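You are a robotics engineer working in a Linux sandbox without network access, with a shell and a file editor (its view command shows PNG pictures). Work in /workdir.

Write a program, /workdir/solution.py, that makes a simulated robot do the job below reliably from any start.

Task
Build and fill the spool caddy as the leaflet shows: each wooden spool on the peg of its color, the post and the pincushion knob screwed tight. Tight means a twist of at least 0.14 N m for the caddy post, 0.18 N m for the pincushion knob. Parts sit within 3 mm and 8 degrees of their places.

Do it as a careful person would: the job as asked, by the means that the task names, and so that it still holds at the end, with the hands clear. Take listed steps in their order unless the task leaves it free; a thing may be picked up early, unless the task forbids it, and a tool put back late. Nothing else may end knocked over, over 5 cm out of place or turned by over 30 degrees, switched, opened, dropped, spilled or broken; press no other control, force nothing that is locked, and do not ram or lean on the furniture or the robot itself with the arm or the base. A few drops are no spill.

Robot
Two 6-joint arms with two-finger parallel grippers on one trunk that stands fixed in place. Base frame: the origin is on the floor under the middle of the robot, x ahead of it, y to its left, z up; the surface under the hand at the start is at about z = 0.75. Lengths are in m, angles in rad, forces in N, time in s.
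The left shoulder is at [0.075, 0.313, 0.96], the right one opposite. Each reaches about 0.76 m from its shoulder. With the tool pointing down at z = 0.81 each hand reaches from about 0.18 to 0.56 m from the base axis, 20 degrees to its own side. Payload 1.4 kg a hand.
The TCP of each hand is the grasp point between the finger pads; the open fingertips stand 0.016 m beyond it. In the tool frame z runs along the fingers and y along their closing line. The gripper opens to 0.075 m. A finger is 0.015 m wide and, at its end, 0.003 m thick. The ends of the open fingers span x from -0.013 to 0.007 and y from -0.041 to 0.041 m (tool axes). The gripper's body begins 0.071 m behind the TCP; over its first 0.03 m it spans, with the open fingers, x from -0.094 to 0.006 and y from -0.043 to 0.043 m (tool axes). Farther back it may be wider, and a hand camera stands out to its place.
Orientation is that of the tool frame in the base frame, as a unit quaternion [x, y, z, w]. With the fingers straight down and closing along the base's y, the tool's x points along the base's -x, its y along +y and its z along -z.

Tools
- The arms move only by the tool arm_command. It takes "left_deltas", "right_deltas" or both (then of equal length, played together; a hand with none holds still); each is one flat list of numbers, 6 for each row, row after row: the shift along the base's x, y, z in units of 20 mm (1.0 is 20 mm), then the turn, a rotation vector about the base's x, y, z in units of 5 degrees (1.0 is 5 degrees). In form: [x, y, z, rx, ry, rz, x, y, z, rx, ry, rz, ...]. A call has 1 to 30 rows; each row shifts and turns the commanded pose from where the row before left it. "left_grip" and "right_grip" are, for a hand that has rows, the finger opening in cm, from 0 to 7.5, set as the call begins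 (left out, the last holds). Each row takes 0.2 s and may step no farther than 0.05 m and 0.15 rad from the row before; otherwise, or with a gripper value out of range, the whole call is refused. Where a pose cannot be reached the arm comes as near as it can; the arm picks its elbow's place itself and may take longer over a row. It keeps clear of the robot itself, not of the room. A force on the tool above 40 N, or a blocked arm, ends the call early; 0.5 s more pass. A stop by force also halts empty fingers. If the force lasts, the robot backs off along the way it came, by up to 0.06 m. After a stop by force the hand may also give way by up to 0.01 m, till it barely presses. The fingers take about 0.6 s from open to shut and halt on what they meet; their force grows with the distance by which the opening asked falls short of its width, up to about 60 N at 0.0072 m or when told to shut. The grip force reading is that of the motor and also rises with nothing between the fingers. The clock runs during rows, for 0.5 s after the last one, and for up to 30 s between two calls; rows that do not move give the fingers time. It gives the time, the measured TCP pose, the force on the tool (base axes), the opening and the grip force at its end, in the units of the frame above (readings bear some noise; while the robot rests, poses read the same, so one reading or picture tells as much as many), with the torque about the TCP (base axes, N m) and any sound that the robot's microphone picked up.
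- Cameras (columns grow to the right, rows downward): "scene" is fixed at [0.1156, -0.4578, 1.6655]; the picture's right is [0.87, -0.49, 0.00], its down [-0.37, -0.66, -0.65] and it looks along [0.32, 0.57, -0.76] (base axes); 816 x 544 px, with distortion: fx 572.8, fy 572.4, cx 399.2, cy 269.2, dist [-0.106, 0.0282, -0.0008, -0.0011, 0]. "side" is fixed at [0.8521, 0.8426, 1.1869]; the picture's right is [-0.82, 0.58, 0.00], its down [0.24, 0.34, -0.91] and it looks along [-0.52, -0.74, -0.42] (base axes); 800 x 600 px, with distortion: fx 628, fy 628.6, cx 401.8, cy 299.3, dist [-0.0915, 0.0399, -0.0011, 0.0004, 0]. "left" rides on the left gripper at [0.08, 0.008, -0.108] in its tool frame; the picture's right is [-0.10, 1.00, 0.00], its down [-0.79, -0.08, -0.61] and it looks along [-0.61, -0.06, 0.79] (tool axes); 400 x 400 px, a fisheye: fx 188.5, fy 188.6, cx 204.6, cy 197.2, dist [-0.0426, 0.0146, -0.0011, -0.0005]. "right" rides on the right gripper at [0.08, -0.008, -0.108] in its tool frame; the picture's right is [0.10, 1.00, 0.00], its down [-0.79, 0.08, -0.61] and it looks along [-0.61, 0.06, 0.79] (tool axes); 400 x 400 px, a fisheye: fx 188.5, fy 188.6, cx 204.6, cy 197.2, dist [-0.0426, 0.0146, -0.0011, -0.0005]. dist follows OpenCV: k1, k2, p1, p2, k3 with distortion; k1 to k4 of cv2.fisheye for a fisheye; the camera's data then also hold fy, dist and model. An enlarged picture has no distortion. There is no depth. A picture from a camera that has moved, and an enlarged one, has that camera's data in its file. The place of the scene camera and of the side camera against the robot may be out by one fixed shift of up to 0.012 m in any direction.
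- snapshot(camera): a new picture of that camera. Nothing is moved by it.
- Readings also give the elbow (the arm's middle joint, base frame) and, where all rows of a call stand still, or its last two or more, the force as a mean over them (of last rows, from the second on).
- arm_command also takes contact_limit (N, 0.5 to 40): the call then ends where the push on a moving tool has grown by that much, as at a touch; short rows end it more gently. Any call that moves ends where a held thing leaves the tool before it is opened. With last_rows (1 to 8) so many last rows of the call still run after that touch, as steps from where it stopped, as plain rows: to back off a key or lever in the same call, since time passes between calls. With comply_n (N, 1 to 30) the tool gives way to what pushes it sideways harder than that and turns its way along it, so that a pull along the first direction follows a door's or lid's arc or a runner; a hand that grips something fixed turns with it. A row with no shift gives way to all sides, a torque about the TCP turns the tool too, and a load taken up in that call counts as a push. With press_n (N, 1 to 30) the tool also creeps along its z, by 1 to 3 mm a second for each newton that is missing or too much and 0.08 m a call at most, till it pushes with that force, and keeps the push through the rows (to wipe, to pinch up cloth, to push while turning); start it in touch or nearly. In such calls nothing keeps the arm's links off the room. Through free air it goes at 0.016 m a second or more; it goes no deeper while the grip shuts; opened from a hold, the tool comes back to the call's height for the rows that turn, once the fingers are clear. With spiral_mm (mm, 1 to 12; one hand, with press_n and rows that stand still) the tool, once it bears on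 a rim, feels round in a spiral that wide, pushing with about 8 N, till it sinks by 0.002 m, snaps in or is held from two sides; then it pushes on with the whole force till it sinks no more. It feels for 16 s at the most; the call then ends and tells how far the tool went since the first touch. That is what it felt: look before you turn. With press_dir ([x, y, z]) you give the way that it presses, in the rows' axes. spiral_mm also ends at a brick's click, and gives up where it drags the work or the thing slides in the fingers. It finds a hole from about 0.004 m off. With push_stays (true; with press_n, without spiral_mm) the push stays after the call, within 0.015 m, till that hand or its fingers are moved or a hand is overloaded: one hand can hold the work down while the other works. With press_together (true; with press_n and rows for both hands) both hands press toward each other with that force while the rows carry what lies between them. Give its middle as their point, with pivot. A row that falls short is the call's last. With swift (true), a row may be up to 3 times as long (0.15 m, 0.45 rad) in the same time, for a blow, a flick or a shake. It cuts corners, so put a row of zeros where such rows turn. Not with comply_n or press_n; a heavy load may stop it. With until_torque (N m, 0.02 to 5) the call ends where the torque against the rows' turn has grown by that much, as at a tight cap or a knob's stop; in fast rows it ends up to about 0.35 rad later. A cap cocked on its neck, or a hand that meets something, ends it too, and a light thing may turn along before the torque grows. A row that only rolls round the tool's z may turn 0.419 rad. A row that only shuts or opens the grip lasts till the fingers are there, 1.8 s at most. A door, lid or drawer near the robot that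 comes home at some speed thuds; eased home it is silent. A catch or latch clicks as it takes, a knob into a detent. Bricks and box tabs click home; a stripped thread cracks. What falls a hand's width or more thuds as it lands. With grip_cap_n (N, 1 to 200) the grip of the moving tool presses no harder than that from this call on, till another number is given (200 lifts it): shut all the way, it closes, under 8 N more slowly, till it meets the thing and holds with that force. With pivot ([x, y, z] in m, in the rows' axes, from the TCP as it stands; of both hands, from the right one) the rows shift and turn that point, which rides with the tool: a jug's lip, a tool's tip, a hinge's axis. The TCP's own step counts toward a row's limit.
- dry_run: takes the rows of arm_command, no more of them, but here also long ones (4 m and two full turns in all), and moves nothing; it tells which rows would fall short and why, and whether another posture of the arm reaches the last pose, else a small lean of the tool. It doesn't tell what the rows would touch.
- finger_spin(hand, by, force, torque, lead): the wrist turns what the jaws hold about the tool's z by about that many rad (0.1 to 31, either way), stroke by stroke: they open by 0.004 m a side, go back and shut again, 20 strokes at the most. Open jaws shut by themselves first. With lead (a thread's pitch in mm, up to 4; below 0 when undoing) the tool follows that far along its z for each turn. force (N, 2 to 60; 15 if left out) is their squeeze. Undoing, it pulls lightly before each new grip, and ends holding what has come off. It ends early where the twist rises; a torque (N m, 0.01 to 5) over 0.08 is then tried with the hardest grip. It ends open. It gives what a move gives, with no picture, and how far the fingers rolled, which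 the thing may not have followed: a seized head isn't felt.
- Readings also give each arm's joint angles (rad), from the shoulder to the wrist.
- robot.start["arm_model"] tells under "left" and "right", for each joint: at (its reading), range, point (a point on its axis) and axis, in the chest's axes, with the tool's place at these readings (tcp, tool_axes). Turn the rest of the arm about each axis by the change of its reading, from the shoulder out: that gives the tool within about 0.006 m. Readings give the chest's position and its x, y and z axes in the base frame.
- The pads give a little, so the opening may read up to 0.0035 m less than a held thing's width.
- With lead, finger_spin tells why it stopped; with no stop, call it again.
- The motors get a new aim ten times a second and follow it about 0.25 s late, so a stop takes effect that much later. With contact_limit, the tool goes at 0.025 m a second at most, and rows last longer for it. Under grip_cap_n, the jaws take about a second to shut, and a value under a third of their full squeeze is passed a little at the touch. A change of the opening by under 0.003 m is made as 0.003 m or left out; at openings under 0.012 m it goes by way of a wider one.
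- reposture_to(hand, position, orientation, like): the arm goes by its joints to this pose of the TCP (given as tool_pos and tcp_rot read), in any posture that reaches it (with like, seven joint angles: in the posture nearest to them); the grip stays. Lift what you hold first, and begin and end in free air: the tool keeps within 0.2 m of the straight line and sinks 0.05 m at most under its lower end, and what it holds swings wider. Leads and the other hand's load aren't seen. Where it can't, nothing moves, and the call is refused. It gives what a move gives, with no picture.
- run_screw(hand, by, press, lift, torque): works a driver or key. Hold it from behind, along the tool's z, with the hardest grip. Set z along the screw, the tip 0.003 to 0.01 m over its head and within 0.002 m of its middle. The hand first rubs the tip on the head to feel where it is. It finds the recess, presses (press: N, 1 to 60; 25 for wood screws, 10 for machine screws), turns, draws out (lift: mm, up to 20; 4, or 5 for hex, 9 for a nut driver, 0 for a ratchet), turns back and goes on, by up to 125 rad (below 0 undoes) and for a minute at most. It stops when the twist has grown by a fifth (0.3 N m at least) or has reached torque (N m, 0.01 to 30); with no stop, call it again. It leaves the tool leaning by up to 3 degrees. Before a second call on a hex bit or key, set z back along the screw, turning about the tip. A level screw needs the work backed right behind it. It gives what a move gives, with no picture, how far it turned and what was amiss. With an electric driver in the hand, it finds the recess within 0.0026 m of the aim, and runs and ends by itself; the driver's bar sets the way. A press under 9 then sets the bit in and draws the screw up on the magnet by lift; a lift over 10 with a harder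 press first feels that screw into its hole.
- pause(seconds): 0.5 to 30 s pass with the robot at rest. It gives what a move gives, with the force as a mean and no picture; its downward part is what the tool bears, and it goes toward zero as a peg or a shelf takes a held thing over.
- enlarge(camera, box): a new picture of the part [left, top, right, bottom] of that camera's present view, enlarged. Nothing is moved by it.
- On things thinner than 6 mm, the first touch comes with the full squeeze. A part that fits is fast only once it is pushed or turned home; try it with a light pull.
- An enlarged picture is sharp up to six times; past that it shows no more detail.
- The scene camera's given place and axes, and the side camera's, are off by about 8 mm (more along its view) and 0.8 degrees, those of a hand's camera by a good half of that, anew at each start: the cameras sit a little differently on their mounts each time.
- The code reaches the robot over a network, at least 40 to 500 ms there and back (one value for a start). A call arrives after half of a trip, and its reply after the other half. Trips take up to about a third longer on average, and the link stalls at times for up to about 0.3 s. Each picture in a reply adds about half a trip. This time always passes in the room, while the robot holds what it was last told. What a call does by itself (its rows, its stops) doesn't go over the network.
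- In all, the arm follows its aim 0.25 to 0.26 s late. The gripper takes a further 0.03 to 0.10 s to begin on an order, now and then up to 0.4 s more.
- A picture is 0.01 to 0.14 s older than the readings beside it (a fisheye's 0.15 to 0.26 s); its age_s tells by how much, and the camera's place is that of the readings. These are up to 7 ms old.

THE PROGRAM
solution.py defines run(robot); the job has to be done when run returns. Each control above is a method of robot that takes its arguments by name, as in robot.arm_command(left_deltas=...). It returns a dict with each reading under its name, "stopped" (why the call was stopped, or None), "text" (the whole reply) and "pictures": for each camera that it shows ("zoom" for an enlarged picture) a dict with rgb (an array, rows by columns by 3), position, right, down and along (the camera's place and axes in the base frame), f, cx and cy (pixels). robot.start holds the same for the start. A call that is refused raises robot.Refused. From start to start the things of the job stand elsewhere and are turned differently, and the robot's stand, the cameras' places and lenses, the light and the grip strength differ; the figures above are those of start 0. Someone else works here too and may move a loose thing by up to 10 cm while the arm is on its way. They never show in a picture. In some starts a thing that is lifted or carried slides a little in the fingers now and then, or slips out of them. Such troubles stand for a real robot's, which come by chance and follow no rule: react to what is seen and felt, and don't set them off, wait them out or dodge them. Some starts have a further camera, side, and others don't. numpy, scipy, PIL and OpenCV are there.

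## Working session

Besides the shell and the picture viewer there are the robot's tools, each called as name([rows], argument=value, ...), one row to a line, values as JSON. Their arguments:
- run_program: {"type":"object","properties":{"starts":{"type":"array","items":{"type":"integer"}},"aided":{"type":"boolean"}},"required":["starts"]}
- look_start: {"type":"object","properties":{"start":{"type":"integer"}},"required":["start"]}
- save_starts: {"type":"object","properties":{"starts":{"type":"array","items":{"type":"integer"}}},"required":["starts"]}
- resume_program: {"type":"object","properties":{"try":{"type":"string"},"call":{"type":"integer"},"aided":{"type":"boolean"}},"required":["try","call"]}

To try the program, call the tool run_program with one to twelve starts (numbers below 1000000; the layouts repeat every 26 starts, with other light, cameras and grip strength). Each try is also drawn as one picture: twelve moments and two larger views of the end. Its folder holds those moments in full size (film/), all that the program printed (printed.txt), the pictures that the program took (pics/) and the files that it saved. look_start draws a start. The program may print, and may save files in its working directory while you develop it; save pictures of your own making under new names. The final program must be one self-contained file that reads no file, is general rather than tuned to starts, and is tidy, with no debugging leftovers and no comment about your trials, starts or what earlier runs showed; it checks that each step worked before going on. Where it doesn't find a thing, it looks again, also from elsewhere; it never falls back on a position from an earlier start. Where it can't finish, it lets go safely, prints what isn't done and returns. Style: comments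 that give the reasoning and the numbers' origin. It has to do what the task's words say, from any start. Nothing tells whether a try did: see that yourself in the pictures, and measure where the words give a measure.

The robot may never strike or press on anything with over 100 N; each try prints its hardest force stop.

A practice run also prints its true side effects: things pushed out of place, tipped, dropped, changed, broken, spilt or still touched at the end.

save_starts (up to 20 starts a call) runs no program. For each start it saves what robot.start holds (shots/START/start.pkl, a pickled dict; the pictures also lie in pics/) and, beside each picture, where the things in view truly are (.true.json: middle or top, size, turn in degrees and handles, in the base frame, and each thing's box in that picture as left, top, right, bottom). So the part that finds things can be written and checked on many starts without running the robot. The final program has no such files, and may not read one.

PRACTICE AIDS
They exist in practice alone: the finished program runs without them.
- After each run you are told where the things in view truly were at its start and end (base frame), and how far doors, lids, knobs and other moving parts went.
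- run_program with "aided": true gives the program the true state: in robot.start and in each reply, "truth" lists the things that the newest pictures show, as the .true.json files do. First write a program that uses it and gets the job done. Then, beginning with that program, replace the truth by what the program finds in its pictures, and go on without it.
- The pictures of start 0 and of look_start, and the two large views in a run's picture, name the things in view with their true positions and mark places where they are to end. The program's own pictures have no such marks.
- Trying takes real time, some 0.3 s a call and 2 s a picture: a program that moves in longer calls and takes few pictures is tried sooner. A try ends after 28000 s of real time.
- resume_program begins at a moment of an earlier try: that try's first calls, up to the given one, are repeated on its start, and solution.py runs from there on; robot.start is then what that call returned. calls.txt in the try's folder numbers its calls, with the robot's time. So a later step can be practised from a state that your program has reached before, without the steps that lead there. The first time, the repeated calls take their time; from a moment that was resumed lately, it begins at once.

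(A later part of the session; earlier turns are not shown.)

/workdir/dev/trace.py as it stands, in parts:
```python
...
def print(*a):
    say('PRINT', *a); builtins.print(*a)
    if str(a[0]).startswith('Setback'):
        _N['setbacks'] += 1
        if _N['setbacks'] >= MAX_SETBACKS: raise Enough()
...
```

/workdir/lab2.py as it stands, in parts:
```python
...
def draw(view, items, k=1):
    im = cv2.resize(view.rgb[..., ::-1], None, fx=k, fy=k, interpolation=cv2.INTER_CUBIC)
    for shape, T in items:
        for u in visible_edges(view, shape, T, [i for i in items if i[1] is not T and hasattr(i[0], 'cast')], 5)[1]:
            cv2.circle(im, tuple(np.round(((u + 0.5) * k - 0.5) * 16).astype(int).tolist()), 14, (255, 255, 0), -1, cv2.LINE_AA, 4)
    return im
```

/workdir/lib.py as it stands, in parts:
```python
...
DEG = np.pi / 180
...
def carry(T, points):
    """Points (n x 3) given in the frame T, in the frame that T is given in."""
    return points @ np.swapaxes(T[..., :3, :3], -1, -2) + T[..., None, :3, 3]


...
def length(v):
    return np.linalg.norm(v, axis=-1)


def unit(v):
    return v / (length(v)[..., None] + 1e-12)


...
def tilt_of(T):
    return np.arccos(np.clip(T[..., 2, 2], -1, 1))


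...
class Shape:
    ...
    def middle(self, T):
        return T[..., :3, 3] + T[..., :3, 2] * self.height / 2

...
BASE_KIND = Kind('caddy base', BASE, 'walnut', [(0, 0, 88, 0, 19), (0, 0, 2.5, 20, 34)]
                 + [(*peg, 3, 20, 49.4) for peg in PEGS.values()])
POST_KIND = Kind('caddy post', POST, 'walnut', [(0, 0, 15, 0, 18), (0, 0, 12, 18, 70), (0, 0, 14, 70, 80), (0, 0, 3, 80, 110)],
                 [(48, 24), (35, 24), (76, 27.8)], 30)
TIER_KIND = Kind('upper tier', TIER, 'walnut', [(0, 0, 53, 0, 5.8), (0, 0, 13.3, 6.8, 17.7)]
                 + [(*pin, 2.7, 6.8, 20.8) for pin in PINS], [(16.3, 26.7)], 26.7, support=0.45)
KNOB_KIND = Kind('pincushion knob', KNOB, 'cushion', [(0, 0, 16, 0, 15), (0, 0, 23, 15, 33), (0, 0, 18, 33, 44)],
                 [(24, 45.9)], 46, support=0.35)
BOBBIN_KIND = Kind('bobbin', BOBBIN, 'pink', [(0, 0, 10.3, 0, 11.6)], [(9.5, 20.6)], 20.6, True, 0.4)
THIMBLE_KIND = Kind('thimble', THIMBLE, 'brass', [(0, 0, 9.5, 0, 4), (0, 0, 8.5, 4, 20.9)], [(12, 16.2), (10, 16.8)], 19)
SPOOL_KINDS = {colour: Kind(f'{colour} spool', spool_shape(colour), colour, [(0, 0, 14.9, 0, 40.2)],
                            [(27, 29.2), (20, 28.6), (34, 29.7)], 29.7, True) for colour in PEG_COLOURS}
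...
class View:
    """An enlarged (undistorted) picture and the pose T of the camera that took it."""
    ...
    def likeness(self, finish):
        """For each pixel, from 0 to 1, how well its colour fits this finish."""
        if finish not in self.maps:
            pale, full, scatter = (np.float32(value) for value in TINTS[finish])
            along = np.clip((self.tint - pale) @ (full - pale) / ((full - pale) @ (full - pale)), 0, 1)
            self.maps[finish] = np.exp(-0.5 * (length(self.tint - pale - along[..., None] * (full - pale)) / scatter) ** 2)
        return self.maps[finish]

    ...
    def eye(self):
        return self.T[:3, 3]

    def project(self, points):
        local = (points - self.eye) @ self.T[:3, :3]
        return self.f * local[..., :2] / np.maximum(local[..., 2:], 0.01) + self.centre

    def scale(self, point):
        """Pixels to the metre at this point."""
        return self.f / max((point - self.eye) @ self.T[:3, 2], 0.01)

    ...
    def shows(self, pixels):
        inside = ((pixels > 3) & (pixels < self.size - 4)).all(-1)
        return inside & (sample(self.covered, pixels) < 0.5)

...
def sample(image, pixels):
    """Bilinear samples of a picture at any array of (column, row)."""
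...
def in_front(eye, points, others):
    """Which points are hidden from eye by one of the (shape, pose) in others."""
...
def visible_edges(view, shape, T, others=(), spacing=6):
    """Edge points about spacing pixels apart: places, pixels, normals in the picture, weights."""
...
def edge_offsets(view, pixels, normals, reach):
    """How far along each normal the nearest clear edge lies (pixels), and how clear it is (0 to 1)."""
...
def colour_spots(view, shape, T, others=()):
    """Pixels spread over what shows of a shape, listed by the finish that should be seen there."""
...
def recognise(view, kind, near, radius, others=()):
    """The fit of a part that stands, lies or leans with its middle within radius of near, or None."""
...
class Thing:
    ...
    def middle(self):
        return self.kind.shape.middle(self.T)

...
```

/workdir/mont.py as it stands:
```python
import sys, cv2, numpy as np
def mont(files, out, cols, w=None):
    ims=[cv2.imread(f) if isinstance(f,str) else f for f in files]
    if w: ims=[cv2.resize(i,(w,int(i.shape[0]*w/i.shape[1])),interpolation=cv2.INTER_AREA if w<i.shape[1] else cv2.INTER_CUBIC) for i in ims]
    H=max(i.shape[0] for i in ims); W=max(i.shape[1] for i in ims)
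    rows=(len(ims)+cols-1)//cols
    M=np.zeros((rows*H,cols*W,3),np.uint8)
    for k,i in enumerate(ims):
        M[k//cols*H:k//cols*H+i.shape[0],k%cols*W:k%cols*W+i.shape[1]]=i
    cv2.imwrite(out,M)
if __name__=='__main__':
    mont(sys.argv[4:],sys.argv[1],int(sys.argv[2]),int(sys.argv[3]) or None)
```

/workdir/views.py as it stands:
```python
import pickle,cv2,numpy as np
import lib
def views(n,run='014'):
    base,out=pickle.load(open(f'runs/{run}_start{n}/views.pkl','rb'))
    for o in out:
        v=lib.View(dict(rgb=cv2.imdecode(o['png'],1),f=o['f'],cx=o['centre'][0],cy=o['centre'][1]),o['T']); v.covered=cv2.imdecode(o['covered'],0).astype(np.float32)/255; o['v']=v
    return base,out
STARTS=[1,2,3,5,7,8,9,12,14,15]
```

```bash
cd /workdir && cat lab2.py | head -30; cat build.py; python3 build.py; cat > t37.py <<'E'
# stats of recorded recognise() calls
from lib import *
import pickle,glob,sys
np.set_printoptions(precision=2,suppress=True,linewidth=200)
K={k.name:k for k in [BASE_KIND,POST_KIND,TIER_KIND,KNOB_KIND,BOBBIN_KIND,THIMBLE_KIND,*SPOOL_KINDS.values()]}
def load(pat='*'):
    for f in sorted(glob.glob('rec/%s.pkl'%pat)):
        yield from pickle.load(open(f,'rb'))
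def view_of(r):
    rgb=cv2.imdecode(r['png'],1); v=View(dict(rgb=rgb,f=r['f'],cx=r['c'][0],cy=r['c'][1]),r['T'])
    v.covered=np.unpackbits(r['cov'])[:rgb.shape[0]*rgb.shape[1]].reshape(rgb.shape[:2]).astype(np.float32); return v
def truth_of(r,v,p):
    word={'upper tier':'tier','caddy post':'post'}.get(r['kind'],r['kind'].split()[0])
    c=[t for t in r['truth'] if word in t[0].split()]
    if not c: return 9,None
    d=[length(np.cross(t[1]-v.eye,unit(p-v.eye))) for t in c]; i=int(np.argmin(d)); return d[i],c[i]
if __name__=='__main__':
  rows=[]
  for r in load():
    if not r['fit']: continue
    v=view_of(r); k=K[r['kind']]; T,sup,seen=r['fit']; m=k.shape.middle(T); others=[(K[n].shape,t) for n,t in r['others']]
    d,t=truth_of(r,v,m)
    v0=view_of(r); v0.covered[:]=0; allw=visible_edges(v0,k.shape,T)[3].sum()
    sp=colour_spots(v,k.shape,T,others); like={f:float(sample(v.likeness(f),p).mean()) for f,p in sp.items()}
    allc=np.hstack([sample(v.likeness(f),p) for f,p in sp.items()]).mean()
    ok=d<0.012 and t is not None
    rows.append((ok,r['kind'],sup-k.support,seen/allw,like.get(k.colour,0),allc))
    if not ok or sup-k.support<0.2 or seen/allw<0.7: print('T' if ok else 'F',r['run'][9:],r['n'],r['cam'],r['caller'][:4],r['kind'].split()[0 if 'spool' in r['kind'] else -1],'sup%+.2f seen %.0f share %.2f col %.2f all %.2f'%(sup-k.support,seen,seen/allw,like.get(k.colour,0),allc),(m*1000).round().astype(int),'t%.0f'%(tilt_of(T)/DEG),'d%.0f'%(d*1000), t and 't%d'%t[2])
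  print(len(rows),sum(r[0] for r in rows))
E
OMP_NUM_THREADS=1 python3 t37.py | cut -c1-130
```

```text
from lib import *
import lib, time
from views import views, STARTS
from mont import mont
np.set_printoptions(precision=2, suppress=True, linewidth=200)
def kind_of(name):
    w=name.split()[0]
    return SPOOL_KINDS.get(w) or {'caddy post':POST_KIND,'upper caddy tier':TIER_KIND,'pincushion knob':KNOB_KIND,'brass thimble':THIMBLE_KIND,'pink-wound steel bobbin':BOBBIN_KIND}.get(name)
def draw(view, items, k=1):
    im = cv2.resize(view.rgb[..., ::-1], None, fx=k, fy=k, interpolation=cv2.INTER_CUBIC)
    for shape, T in items:
        for u in visible_edges(view, shape, T, [i for i in items if i[1] is not T and hasattr(i[0], 'cast')], 5)[1]:
            cv2.circle(im, tuple(np.round(((u + 0.5) * k - 0.5) * 16).astype(int).tolist()), 14, (255, 255, 0), -1, cv2.LINE_AA, 4)
    return im
import sys, glob
parts=sorted(glob.glob('src/*.py'))
skip=[a[1:] for a in sys.argv[1:] if a.startswith('-')]
text=''.join(open(p).read() for p in parts if not any(s in p for s in skip))
open('lib.py','w').write(text)
extra=[a for a in sys.argv[1:] if not a.startswith('-')]
open('solution.py','w').write(text+''.join('\n'+open(p).read() for p in extra))
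print(len(text.splitlines()),'lines')
2201 lines
T 0 88 scene sear post sup+0.14 seen 152 share 1.00 col 0.85 all 0.85 [611 287 755] t88 d2 t87
T 0 107 left sear post sup+0.07 seen 103 share 1.01 col 0.77 all 0.77 [611 269 765] t88 d2 t87
T 0 123 right sear post sup+0.20 seen 55 share 1.00 col 0.80 all 0.80 [614 295 762] t84 d3 t87
F 10 86 scene sear white sup+0.04 seen 141 share 1.27 col 0.76 all 0.67 [610 195 767] t49 d162 t0
F 10 94 scene sear white sup+0.04 seen 132 share 1.18 col 0.78 all 0.71 [494 194 767] t49 d107 t0
F 10 100 scene sear white sup+0.02 seen 155 share 1.24 col 0.76 all 0.59 [ 776 -122  753] t64 d515 t0
F 10 105 scene sear white sup+0.01 seen 143 share 1.28 col 0.75 all 0.65 [492 190 772] t49 d107 t0
F 10 116 left sear white sup+0.04 seen 112 share 0.99 col 1.00 all 0.74 [675 167 782] t34 d125 t0
F 10 118 left sear white sup+0.01 seen 116 share 1.00 col 0.97 all 0.74 [688 258 774] t34 d107 t0
F 11 104 scene sear white sup+0.01 seen 199 share 1.00 col 0.90 all 0.67 [147 418 779] t45 d264 t0
T 11 105 scene sear bobbin sup+0.13 seen 96 share 1.00 col 0.77 all 0.77 [ 522 -240  771] t4 d2 t0
F 11 119 left sear white sup+0.06 seen 76 share 0.91 col 0.93 all 0.71 [460 -46 759] t33 d195 t0
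T 12 81 scene sear post sup+0.04 seen 171 share 1.00 col 0.77 all 0.77 [497 469 777] t92 d1 t91
T 12 82 scene sear post sup+0.19 seen 171 share 1.00 col 0.80 all 0.80 [495 483 768] t91 d1 t91
F 13 89 scene sear white sup+0.03 seen 163 share 0.84 col 0.87 all 0.76 [553 292 769] t52 d125 t0
T 14 85 scene sear post sup+0.13 seen 166 share 1.00 col 0.82 all 0.82 [538 372 749] t91 d3 t91
T 14 98 scene sear knob sup+0.16 seen 142 share 1.00 col 0.51 all 0.58 [ 776 -296  768] t1 d2 t0
T 14 109 scene sear post sup+0.13 seen 169 share 0.96 col 0.81 all 0.81 [527 347 773] t90 d3 t91
T 14 120 left sear post sup+0.16 seen 80 share 0.75 col 0.79 all 0.79 [530 355 766] t87 d3 t91
T 14 122 left sear bobbin sup+0.11 seen 36 share 1.00 col 0.54 all 0.54 [ 520 -347  770] t1 d8 t0
F 14 125 left sear post sup+0.04 seen 26 share 0.48 col 0.58 all 0.58 [ 520 -289  744] t100 d368 t91
F 14 130 left sear post sup+0.05 seen 15 share 0.22 col 0.79 all 0.79 [488 -90 748] t95 d319 t91
T 14 141 right sear post sup+0.11 seen 46 share 0.95 col 0.82 all 0.82 [545 394 751] t88 d5 t91
T 14 144 right sear knob sup+0.28 seen 35 share 0.56 col 0.80 all 0.84 [ 807 -285  754] t3 d5 t0
T 14 145 right sear bobbin sup+0.20 seen 58 share 1.00 col 0.63 all 0.63 [ 457 -367  772] t5 d3 t0
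T 14 152 right sear post sup+0.06 seen 53 share 1.00 col 0.70 all 0.70 [509 315 784] t90 d6 t91
T 14 169 side sear post sup+0.21 seen 100 share 0.66 col 0.87 all 0.87 [529 385 754] t91 d3 t91
T 14 172 left conf post sup+0.05 seen 115 share 1.00 col 0.75 all 0.75 [534 360 762] t91 d2 t91
T 14 180 left conf post sup+0.03 seen 91 share 0.98 col 0.73 all 0.73 [536 363 760] t91 d1 t91
T 14 200 left conf red sup+0.11 seen 229 share 0.94 col 0.71 all 0.70 [464  88 765] t91 d2 t90
T 14 296 left conf orange sup+0.02 seen 185 share 1.00 col 0.82 all 0.81 [491 389 768] t0 d3 t0
T 14 326 left conf white sup+0.08 seen 156 share 1.00 col 0.95 all 0.89 [443 233 778] t1 d1 t0
T 14 357 right sear orange sup+0.16 seen 54 share 0.58 col 0.91 all 0.74 [640   9 754] t32 d7 t90
T 14 407 left conf bobbin sup+0.11 seen 36 share 1.00 col 0.59 all 0.59 [ 519 -346  767] t0 d5 t0
T 14 411 scene conf knob sup+0.12 seen 141 share 1.01 col 0.51 all 0.58 [ 784 -294  757] t1 d2 t0
T 14 431 left sear orange sup+0.17 seen 66 share 0.89 col 0.90 all 0.76 [ 627 -219  760] t29 d6 t90
T 14 432 left sear orange sup+0.15 seen 63 share 1.40 col 0.74 all 0.63 [ 590 -174  781] t28 d1 t90
T 14 443 right sear orange sup+0.07 seen 33 share 0.35 col 0.89 all 0.80 [634  11 753] t33 d8 t90
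T 14 456 left conf orange sup+0.19 seen 65 share 0.88 col 0.91 all 0.77 [ 627 -219  760] t29 d6 t90
T 14 459 left conf bobbin sup+0.10 seen 37 share 1.00 col 0.45 all 0.45 [ 496 -295  787] t3 d4 t0
T 14 474 left conf bobbin sup+0.07 seen 37 share 1.00 col 0.52 all 0.52 [ 497 -296  787] t2 d5 t0
T 14 501 left sear orange sup+0.16 seen 66 share 0.86 col 0.84 all 0.70 [ 594 -173  782] t29 d4 t90
T 14 512 right sear orange sup+0.12 seen 69 share 0.73 col 0.92 all 0.70 [634   9 754] t31 d10 t90
T 14 548 left sear orange sup+0.15 seen 66 share 0.86 col 0.86 all 0.72 [ 606 -189  775] t29 d5 t90
T 14 549 left sear orange sup+0.16 seen 65 share 0.84 col 0.83 all 0.69 [ 590 -166  785] t29 d5 t90
F 14 557 right sear orange sup+0.01 seen 57 share 0.69 col 0.55 all 0.51 [362 476 761] t20 d17 t90
F 14 558 right sear orange sup+0.11 seen 54 share 0.62 col 0.41 all 0.46 [374 426 766] t74 d17 t90
T 14 578 left conf bobbin sup+0.02 seen 38 share 1.00 col 0.71 all 0.71 [ 478 -306  769] t20 d8 t0
T 14 580 left conf bobbin sup+0.08 seen 36 share 1.00 col 0.56 all 0.56 [ 519 -347  766] t1 d6 t0
T 14 605 left sear orange sup+0.09 seen 65 share 0.84 col 0.81 all 0.68 [ 593 -174  782] t29 d3 t90
T 14 616 right sear orange sup+0.13 seen 70 share 0.74 col 0.92 all 0.71 [634   9 753] t31 d10 t90
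T 14 652 left sear orange sup+0.16 seen 64 share 1.42 col 0.87 all 0.73 [ 607 -190  775] t32 d6 t90
T 14 653 left sear orange sup+0.19 seen 63 share 0.82 col 0.81 all 0.69 [ 589 -167  785] t30 d4 t90
T 14 677 scene conf bobbin sup+0.09 seen 101 share 0.98 col 0.72 all 0.72 [ 520 -339  768] t0 d3 t0
T 14 697 left sear orange sup+0.16 seen 66 share 0.86 col 0.88 all 0.74 [ 606 -189  775] t29 d5 t90
T 14 727 left conf bobbin sup+0.04 seen 36 share 1.00 col 0.57 all 0.57 [ 518 -345  767] t1 d5 t0
T 14 752 left sear orange sup+0.17 seen 66 share 0.86 col 0.85 all 0.71 [ 604 -186  776] t29 d5 t90
T 14 753 left sear orange sup+0.16 seen 66 share 1.46 col 0.82 all 0.69 [ 589 -167  785] t29 d4 t90
T 14 764 right sear orange sup+0.16 seen 67 share 0.71 col 0.91 all 0.70 [634   8 752] t31 d10 t90
T 14 800 left sear orange sup+0.14 seen 66 share 1.46 col 0.84 all 0.70 [ 595 -173  782] t29 d5 t90
F 14 808 right sear orange sup+0.09 seen 61 share 0.69 col 0.75 all 0.74 [377 397 777] t106 d16 t90
F 14 809 right sear orange sup+0.01 seen 68 share 0.88 col 0.66 all 0.55 [356 523 788] t3 d16 t90
F 14 810 right sear orange sup+0.12 seen 65 share 1.37 col 0.96 all 0.69 [365 473 764] t96 d13 t90
F 14 811 right sear orange sup+0.09 seen 50 share 0.59 col 0.65 all 0.63 [369 419 743] t53 d17 t90
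F 2 75 scene sear white sup+0.09 seen 156 share 0.75 col 0.91 all 0.79 [533 199 757] t76 d149 t0
T 2 83 scene sear knob sup+0.10 seen 111 share 1.06 col 0.64 all 0.64 [599 -64 771] t31 d2 t0
F 4 86 scene sear white sup+0.09 seen 189 share 0.80 col 0.90 all 0.76 [642 326 767] t58 d174 t0
T 7 96 scene sear white sup+0.08 seen 178 share 1.00 col 0.47 all 0.51 [432 451 759] t2 d1 t0
F 7 97 scene sear white sup+0.01 seen 206 share 1.00 col 0.75 all 0.58 [ 154 -157  766] t36 d646 t0
F 7 115 left sear white sup+0.11 seen 106 share 0.94 col 0.93 all 0.74 [654 391 781] t35 d111 t0
F 7 117 left sear white sup+0.01 seen 120 share 1.00 col 0.91 all 0.68 [654 259 782] t35 d150 t0
F 7 880 right sear bobbin sup+0.40 seen 22 share 0.63 col 0.76 all 0.76 [758 682 760] t54 d18 t1
F 7 916 right sear bobbin sup+0.42 seen 22 share 0.92 col 0.75 all 0.75 [760 683 762] t40 d18 t1
F 7 952 right sear bobbin sup+0.34 seen 23 share 0.65 col 0.73 all 0.73 [764 677 769] t24 d14 t1
F 7 987 right sear bobbin sup+0.45 seen 23 share 0.65 col 0.69 all 0.69 [758 685 758] t57 d20 t1
F 7 1022 right sear bobbin sup+0.36 seen 23 share 0.65 col 0.76 all 0.76 [761 685 762] t52 d18 t1
F 9 79 scene sear white sup+0.12 seen 229 share 1.49 col 0.82 all 0.61 [581  35 769] t51 d360 t0
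F 9 80 scene sear white sup+0.09 seen 245 share 1.48 col 0.87 all 0.65 [585 233 771] t51 d191 t0
F 9 87 scene sear white sup+0.02 seen 191 share 0.77 col 0.87 all 0.78 [636 344 773] t51 d152 t0
T 9 90 scene sear bobbin sup+0.15 seen 86 share 1.00 col 0.68 all 0.68 [ 441 -162  770] t3 d8 t0
T 9 92 scene sear bobbin sup+0.16 seen 95 share 1.00 col 0.71 all 0.71 [412  93 768] t4 d9 t0
T 9 97 scene sear white sup+0.15 seen 187 share 0.90 col 0.43 all 0.48 [431 376 767] t2 d10 t0
F 9 99 scene sear white sup+0.27 seen 68 share 0.34 col 0.47 all 0.31 [ 610 -194  751] t51 d529 t0
T 9 114 left conf post sup+0.19 seen 179 share 1.00 col 0.85 all 0.85 [570 310 774] t91 d1 t91
T 9 120 left conf post sup+0.13 seen 184 share 1.00 col 0.85 all 0.85 [571 310 774] t91 d1 t91
F 9 276 left conf white sup+0.03 seen 78 share 1.00 col 0.96 all 0.71 [ 622 -199  779] t27 d276 t0
F 9 307 left conf white sup+0.03 seen 82 share 1.00 col 0.97 all 0.71 [ 599 -219  769] t27 d283 t0
F 9 433 scene conf white sup+0.08 seen 201 share 1.48 col 0.90 all 0.67 [ 586 -207  778] t51 d534 t0
F 9 458 scene sear white sup+0.11 seen 231 share 1.50 col 0.81 all 0.61 [584  36 772] t51 d364 t0
F 9 459 scene sear white sup+0.10 seen 246 share 1.51 col 0.87 all 0.66 [583 232 768] t51 d194 t0
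F 9 462 scene sear white sup+0.08 seen 193 share 0.77 col 0.87 all 0.78 [635 344 773] t51 d161 t0
T 9 465 scene sear white sup+0.17 seen 211 share 1.00 col 0.49 all 0.53 [438 376 774] t1 d1 t0
F 9 468 scene sear white sup+0.00 seen 175 share 0.84 col 0.82 all 0.59 [447 492 745] t94 d115 t0
F 9 473 scene sear white sup+0.26 seen 71 share 0.34 col 0.42 all 0.27 [ 613 -127  755] t51 d494 t0
F 9 492 scene sear white sup+0.10 seen 245 share 1.49 col 0.85 all 0.64 [583 225 769] t51 d201 t0
F 9 495 scene sear white sup+0.09 seen 192 share 0.77 col 0.88 all 0.78 [635 344 773] t51 d161 t0
T 9 499 scene sear white sup+0.18 seen 208 share 1.00 col 0.48 all 0.52 [432 376 768] t2 d1 t0
F 9 502 scene sear white sup+0.03 seen 179 share 0.84 col 0.75 all 0.54 [445 492 749] t86 d115 t0
F 9 504 scene sear white sup+0.28 seen 71 share 0.34 col 0.40 all 0.26 [ 614 -128  755] t51 d495 t0
F 9 526 scene sear white sup+0.12 seen 231 share 1.50 col 0.82 all 0.61 [581  35 769] t51 d364 t0
F 9 527 scene sear white sup+0.09 seen 245 share 1.49 col 0.88 all 0.67 [582 232 767] t51 d195 t0
F 9 530 scene sear white sup+0.10 seen 191 share 0.77 col 0.87 all 0.78 [635 344 773] t51 d161 t0
T 9 533 scene sear white sup+0.17 seen 208 share 1.00 col 0.49 all 0.52 [432 376 768] t2 d1 t0
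F 9 536 scene sear white sup+0.00 seen 175 share 0.84 col 0.83 all 0.60 [447 492 745] t94 d115 t0
F 9 541 scene sear white sup+0.27 seen 71 share 0.35 col 0.37 all 0.24 [ 613 -128  755] t51 d495 t0
F 9 560 scene sear white sup+0.12 seen 229 share 1.49 col 0.82 all 0.62 [582  35 770] t51 d364 t0
F 9 562 scene sear white sup+0.09 seen 245 share 1.47 col 0.85 all 0.64 [584 226 770] t51 d200 t0
F 9 565 scene sear white sup+0.08 seen 193 share 0.77 col 0.88 all 0.79 [635 344 772] t51 d161 t0
T 9 568 scene sear white sup+0.18 seen 208 share 1.00 col 0.49 all 0.53 [432 376 768] t2 d1 t0
F 9 571 scene sear white sup+0.01 seen 174 share 1.21 col 0.80 all 0.57 [446 492 746] t94 d115 t0
F 9 574 scene sear white sup+0.24 seen 59 share 0.29 col 0.31 all 0.20 [ 612 -130  754] t51 d496 t0
F 9 596 scene sear white sup+0.10 seen 244 share 1.49 col 0.85 all 0.64 [583 228 768] t51 d198 t0
F 9 597 scene sear white sup+0.10 seen 232 share 1.50 col 0.80 all 0.60 [584  36 773] t51 d365 t0
F 9 600 scene sear white sup+0.09 seen 192 share 0.77 col 0.87 all 0.77 [635 344 773] t51 d161 t0
T 9 603 scene sear white sup+0.17 seen 208 share 1.00 col 0.49 all 0.53 [432 376 768] t2 d1 t0
F 9 606 scene sear white sup+0.01 seen 184 share 0.86 col 0.80 all 0.58 [450 492 746] t86 d116 t0
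F 9 611 scene sear white sup+0.27 seen 71 share 0.34 col 0.40 all 0.27 [ 613 -124  754] t51 d492 t0
F 9 614 left conf white sup+0.05 seen 67 share 1.36 col 0.96 all 0.68 [ 625 -135  794] t36 d266 t0
T 9 621 right conf knob sup+0.18 seen 79 share 0.85 col 0.51 all 0.50 [ 724 -152  774] t65 d8 t0
F 9 634 scene sear white sup+0.10 seen 245 share 1.51 col 0.86 all 0.66 [581 229 767] t51 d197 t0
F 9 635 scene sear white sup+0.13 seen 229 share 1.49 col 0.81 all 0.61 [583  36 771] t51 d364 t0
F 9 639 scene sear white sup+0.10 seen 191 share 1.12 col 0.86 all 0.77 [636 344 773] t51 d161 t0
F 9 640 scene sear white sup+0.41 seen 113 share 0.85 col 0.91 all 0.35 [ 582 -210  773] t51 d537 t0
T 9 657 scene conf knob sup+0.15 seen 152 share 1.00 col 0.82 all 0.82 [ 713 -155  772] t1 d10 t0
F 9 681 scene sear white sup+0.13 seen 229 share 1.49 col 0.83 all 0.62 [583  37 771] t51 d363 t0
F 9 682 scene sear white sup+0.10 seen 244 share 1.50 col 0.89 all 0.67 [582 233 768] t51 d194 t0
F 9 685 scene sear white sup+0.09 seen 192 share 0.77 col 0.88 all 0.78 [635 344 773] t51 d160 t0
T 9 688 scene sear white sup+0.18 seen 208 share 1.00 col 0.50 all 0.53 [432 376 768] t2 d1 t0
F 9 691 scene sear white sup+0.07 seen 179 share 1.20 col 0.84 all 0.70 [557  28 752] t59 d357 t0
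F 9 695 scene sear white sup+0.26 seen 71 share 0.34 col 0.40 all 0.26 [ 613 -126  755] t51 d494 t0
F 9 698 left conf white sup+0.15 seen 65 share 0.75 col 0.97 all 0.79 [ 633 -113  788] t35 d258 t0
F 9 719 scene sear white sup+0.10 seen 246 share 1.50 col 0.87 all 0.66 [583 229 769] t51 d197 t0
F 9 722 scene sear white sup+0.09 seen 192 share 0.77 col 0.88 all 0.78 [635 344 772] t51 d160 t0
T 9 727 scene sear white sup+0.18 seen 208 share 1.00 col 0.49 all 0.53 [432 376 768] t2 d1 t0
F 9 731 scene sear white sup+0.02 seen 181 share 1.26 col 0.79 all 0.57 [447 492 747] t86 d115 t0
F 9 732 scene sear white sup+0.25 seen 124 share 0.91 col 0.87 all 0.28 [ 589 -207  781] t51 d539 t0
T 9 736 scene conf knob sup+0.13 seen 152 share 1.00 col 0.81 all 0.81 [ 713 -155  773] t1 d1 t0
284 211
```

```bash
cd /workdir && cat mont.py; cat > t38.py <<'E'
from t37 import *
from mont import mont
from lab2 import draw
want={('10',86),('10',100),('10',116),('11',104),('11',119),('13',89),('2',75),('7',96),('7',115),('9',79),('9',97),('9',99),('9',640),('14',125),('0',107),('14',326),('9',468),('7',97)}
ims=[]
for r in load():
    if (r['run'][9:],r['n']) in want and r['fit']:
        v=view_of(r); k=K[r['kind']]; T=r['fit'][0]; im=draw(v,[(k.shape,T)]); c=v.project(k.shape.middle(T)); h=int(1.9*k.shape.span*v.scale(k.shape.middle(T)))
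        im=cv2.getRectSubPix(im,(2*h,2*h),tuple(c.tolist())); im=cv2.resize(im,(200,200)); cv2.putText(im,'%s %d'%(r['run'][9:],r['n']),(3,14),0,0.5,(0,0,255),1); ims.append(im)
ims+=[ims[0]*0]*(-len(ims)%6)
cv2.imwrite('v/a.png',np.vstack([np.hstack(ims[i:i+6]) for i in range(0,len(ims),6)]))
E
OMP_NUM_THREADS=1 python3 t38.py
```

```text
import sys, cv2, numpy as np
def mont(files, out, cols, w=None):
    ims=[cv2.imread(f) if isinstance(f,str) else f for f in files]
    if w: ims=[cv2.resize(i,(w,int(i.shape[0]*w/i.shape[1])),interpolation=cv2.INTER_AREA if w<i.shape[1] else cv2.INTER_CUBIC) for i in ims]
    H=max(i.shape[0] for i in ims); W=max(i.shape[1] for i in ims)
    rows=(len(ims)+cols-1)//cols
    M=np.zeros((rows*H,cols*W,3),np.uint8)
    for k,i in enumerate(ims):
        M[k//cols*H:k//cols*H+i.shape[0],k%cols*W:k%cols*W+i.shape[1]]=i
    cv2.imwrite(out,M)
if __name__=='__main__':
    mont(sys.argv[4:],sys.argv[1],int(sys.argv[2]),int(sys.argv[3]) or None)
```

View /workdir/v/a.png

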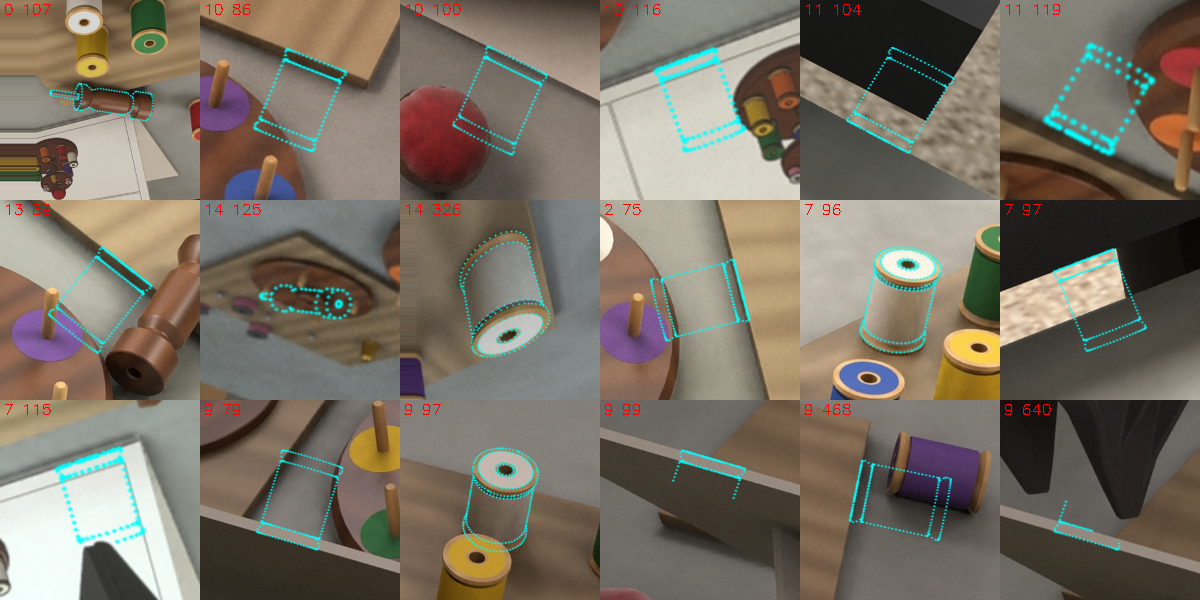

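```bash
cd /workdir && cat > t39.py <<'E'
from t37 import *
from scipy.linalg import eigh
rows=[]
for r in load():
    if not r['fit']: continue
    v=view_of(r); k=K[r['kind']]; T,sup,seen=r['fit']; m=k.shape.middle(T); others=[(K[n].shape,t) for n,t in r['others']]
    d,t=truth_of(r,v,m); ok=d<0.0125 or (d<0.021 and 'white' not in r['kind'])
    _,px,n,w=visible_edges(v,k.shape,T,others); off,clear=edge_offsets(v,px,n,2); f=clear*(abs(off)<0.8)
    weak=eigh((n.T*w*f)@n,(n.T*w)@n+1e-9*np.eye(2))[0][0]
    px=v.project(carry(T,k.shape.rims)); share=(v.shows(px)&~in_front(v.eye,carry(T,k.shape.rims),others)).mean()
    rows.append((ok,r['kind'].split()[0 if 'spool' in r['kind'] else -1],sup,weak,share,r['run'][9:],r['n'],sup-k.support))
for ok in (1,0):
  for kind in sorted({r[1] for r in rows}):
    s=[r for r in rows if r[0]==ok and r[1]==kind]
    if s: print('T' if ok else 'F',kind,len(s),'weak',np.percentile([r[3] for r in s],[0,10,50,90,100]),'ratio',np.percentile([r[3]/r[2] for r in s],[0,10,50,90,100]),'share',np.percentile([r[4] for r in s],[0,10,50]))
print([(r[5],r[6],r[1],round(r[3],2),round(r[4],2),round(r[7],2)) for r in rows if not r[0] and r[3]>0.25])
print([(r[5],r[6],r[1],round(r[3],2),round(r[4],2),round(r[7],2)) for r in rows if r[0] and r[3]/r[2]<0.6])
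E
OMP_NUM_THREADS=1 python3 t39.py | sed 's/np.float64//g' | cut -c1-900; cat rec/log.txt | grep -v Setb | tail -4
```

```text
T blue 11 weak [0.88 0.88 0.92 0.94 0.96] ratio [0.96 0.97 0.97 0.98 0.99] share [1. 1. 1.]
T bobbin 48 weak [0.07 0.39 0.6  0.74 0.78] ratio [0.1  0.72 0.89 0.97 0.99] share [0.44 0.79 1.  ]
T green 10 weak [0.77 0.84 0.91 0.93 0.94] ratio [0.91 0.94 0.98 0.99 1.  ] share [1. 1. 1.]
T knob 17 weak [0.29 0.36 0.5  0.57 0.6 ] ratio [0.54 0.75 0.81 0.87 0.91] share [0.68 0.97 1.  ]
T orange 35 weak [0.01 0.1  0.34 0.93 0.97] ratio [0.01 0.18 0.5  0.98 0.99] share [0.2  0.41 0.59]
T post 24 weak [0.35 0.43 0.58 0.81 0.83] ratio [0.66 0.71 0.87 0.95 0.97] share [0.65 0.93 1.  ]
T purple 11 weak [0.7  0.79 0.86 0.92 0.95] ratio [0.93 0.93 0.97 0.97 0.99] share [0.9 1.  1. ]
T red 12 weak [0.56 0.77 0.92 0.95 0.97] ratio [0.91 0.95 0.97 0.99 0.99] share [0.93 1.   1.  ]
T thimble 10 weak [0.7  0.7  0.81 0.97 0.99] ratio [0.87 0.88 0.95 0.99 0.99] share [1. 1. 1.]
T tier 10 weak [0.66 0.67 0.68 0.86 0.86] ratio [0.85 0.88 0.95 0.98 0.99] share [0.8  0.98 1.  ]
T white 20 weak [0.44 0.56 0.62 0.79 0.85] ratio [0.76 0.83 0.88 0.98 0.98] share [0.93 1.   1.  ]
T yellow 14 weak [0.72 0.75 0.84 0.88 0.93] ratio [0.93 0.94 0.96 0.99 1.  ] share [1. 1. 1.]
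F post 2 weak [0.46 0.47 0.48 0.5  0.5 ] ratio [0.86 0.86 0.88 0.91 0.91] share [0.23 0.25 0.32]
F white 60 weak [0.   0.01 0.04 0.13 0.45] ratio [0.   0.01 0.06 0.21 0.75] share [0.47 0.47 0.78]
[('11', 104, 'white', (0.3), (1.0), (0.01)), ('14', 125, 'post', (0.46), (0.41), (0.04)), ('14', 130, 'post', (0.5), (0.23), (0.05)), ('7', 115, 'white', (0.45), (0.83), (0.11))]
[('14', 431, 'orange', (0.3), (0.62), (0.17)), ('14', 432, 'orange', (0.16), (0.51), (0.15)), ('14', 456, 'orange', (0.3), (0.62), (0.19)), ('14', 501, 'orange', (0.29), (0.58), (0.16)), ('14', 512, 'orange', (0.34), (0.47), (0.12)), ('14', 548, 'orange', (0.25), (0.6), (0.15)), ('14', 549, 'orange', (0.3), (0.58), (0.16)), ('14', 557, 'orange', (0.02), (0.56), (0.01)), ('14', 558, 'orange', (0.17), (0.39), (0.11)), ('14', 605, 'orange', (0.18), (0.56), (0.09)), ('14', 652, 'orange', (0.3), (0.61), (0.16)), ('14', 653, 'orange', (0.34), (0.58), (0.19)), ('14', 697, 'orange', (0.35), (0.6), (0.16)), ('14', 752, 'orange', (0.32), (0.59), (0.17)), ('14', 753, 'orange', (0.26), (0.57), (0.16)), ('14', 764, 'orange', (0.37), (0.46), (0.16)), ('14', 800, 'orange', (0.28), (0.58), (0.14)), ('14', 808, 'orange', (0.03), (0.26), (0.09)), ('14', 809, 'orange', (0.08), (0.63), (0.01)), ('14', 810, 
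end of log at 830
027_start14 132
027_start9 185
027_start7 54
```

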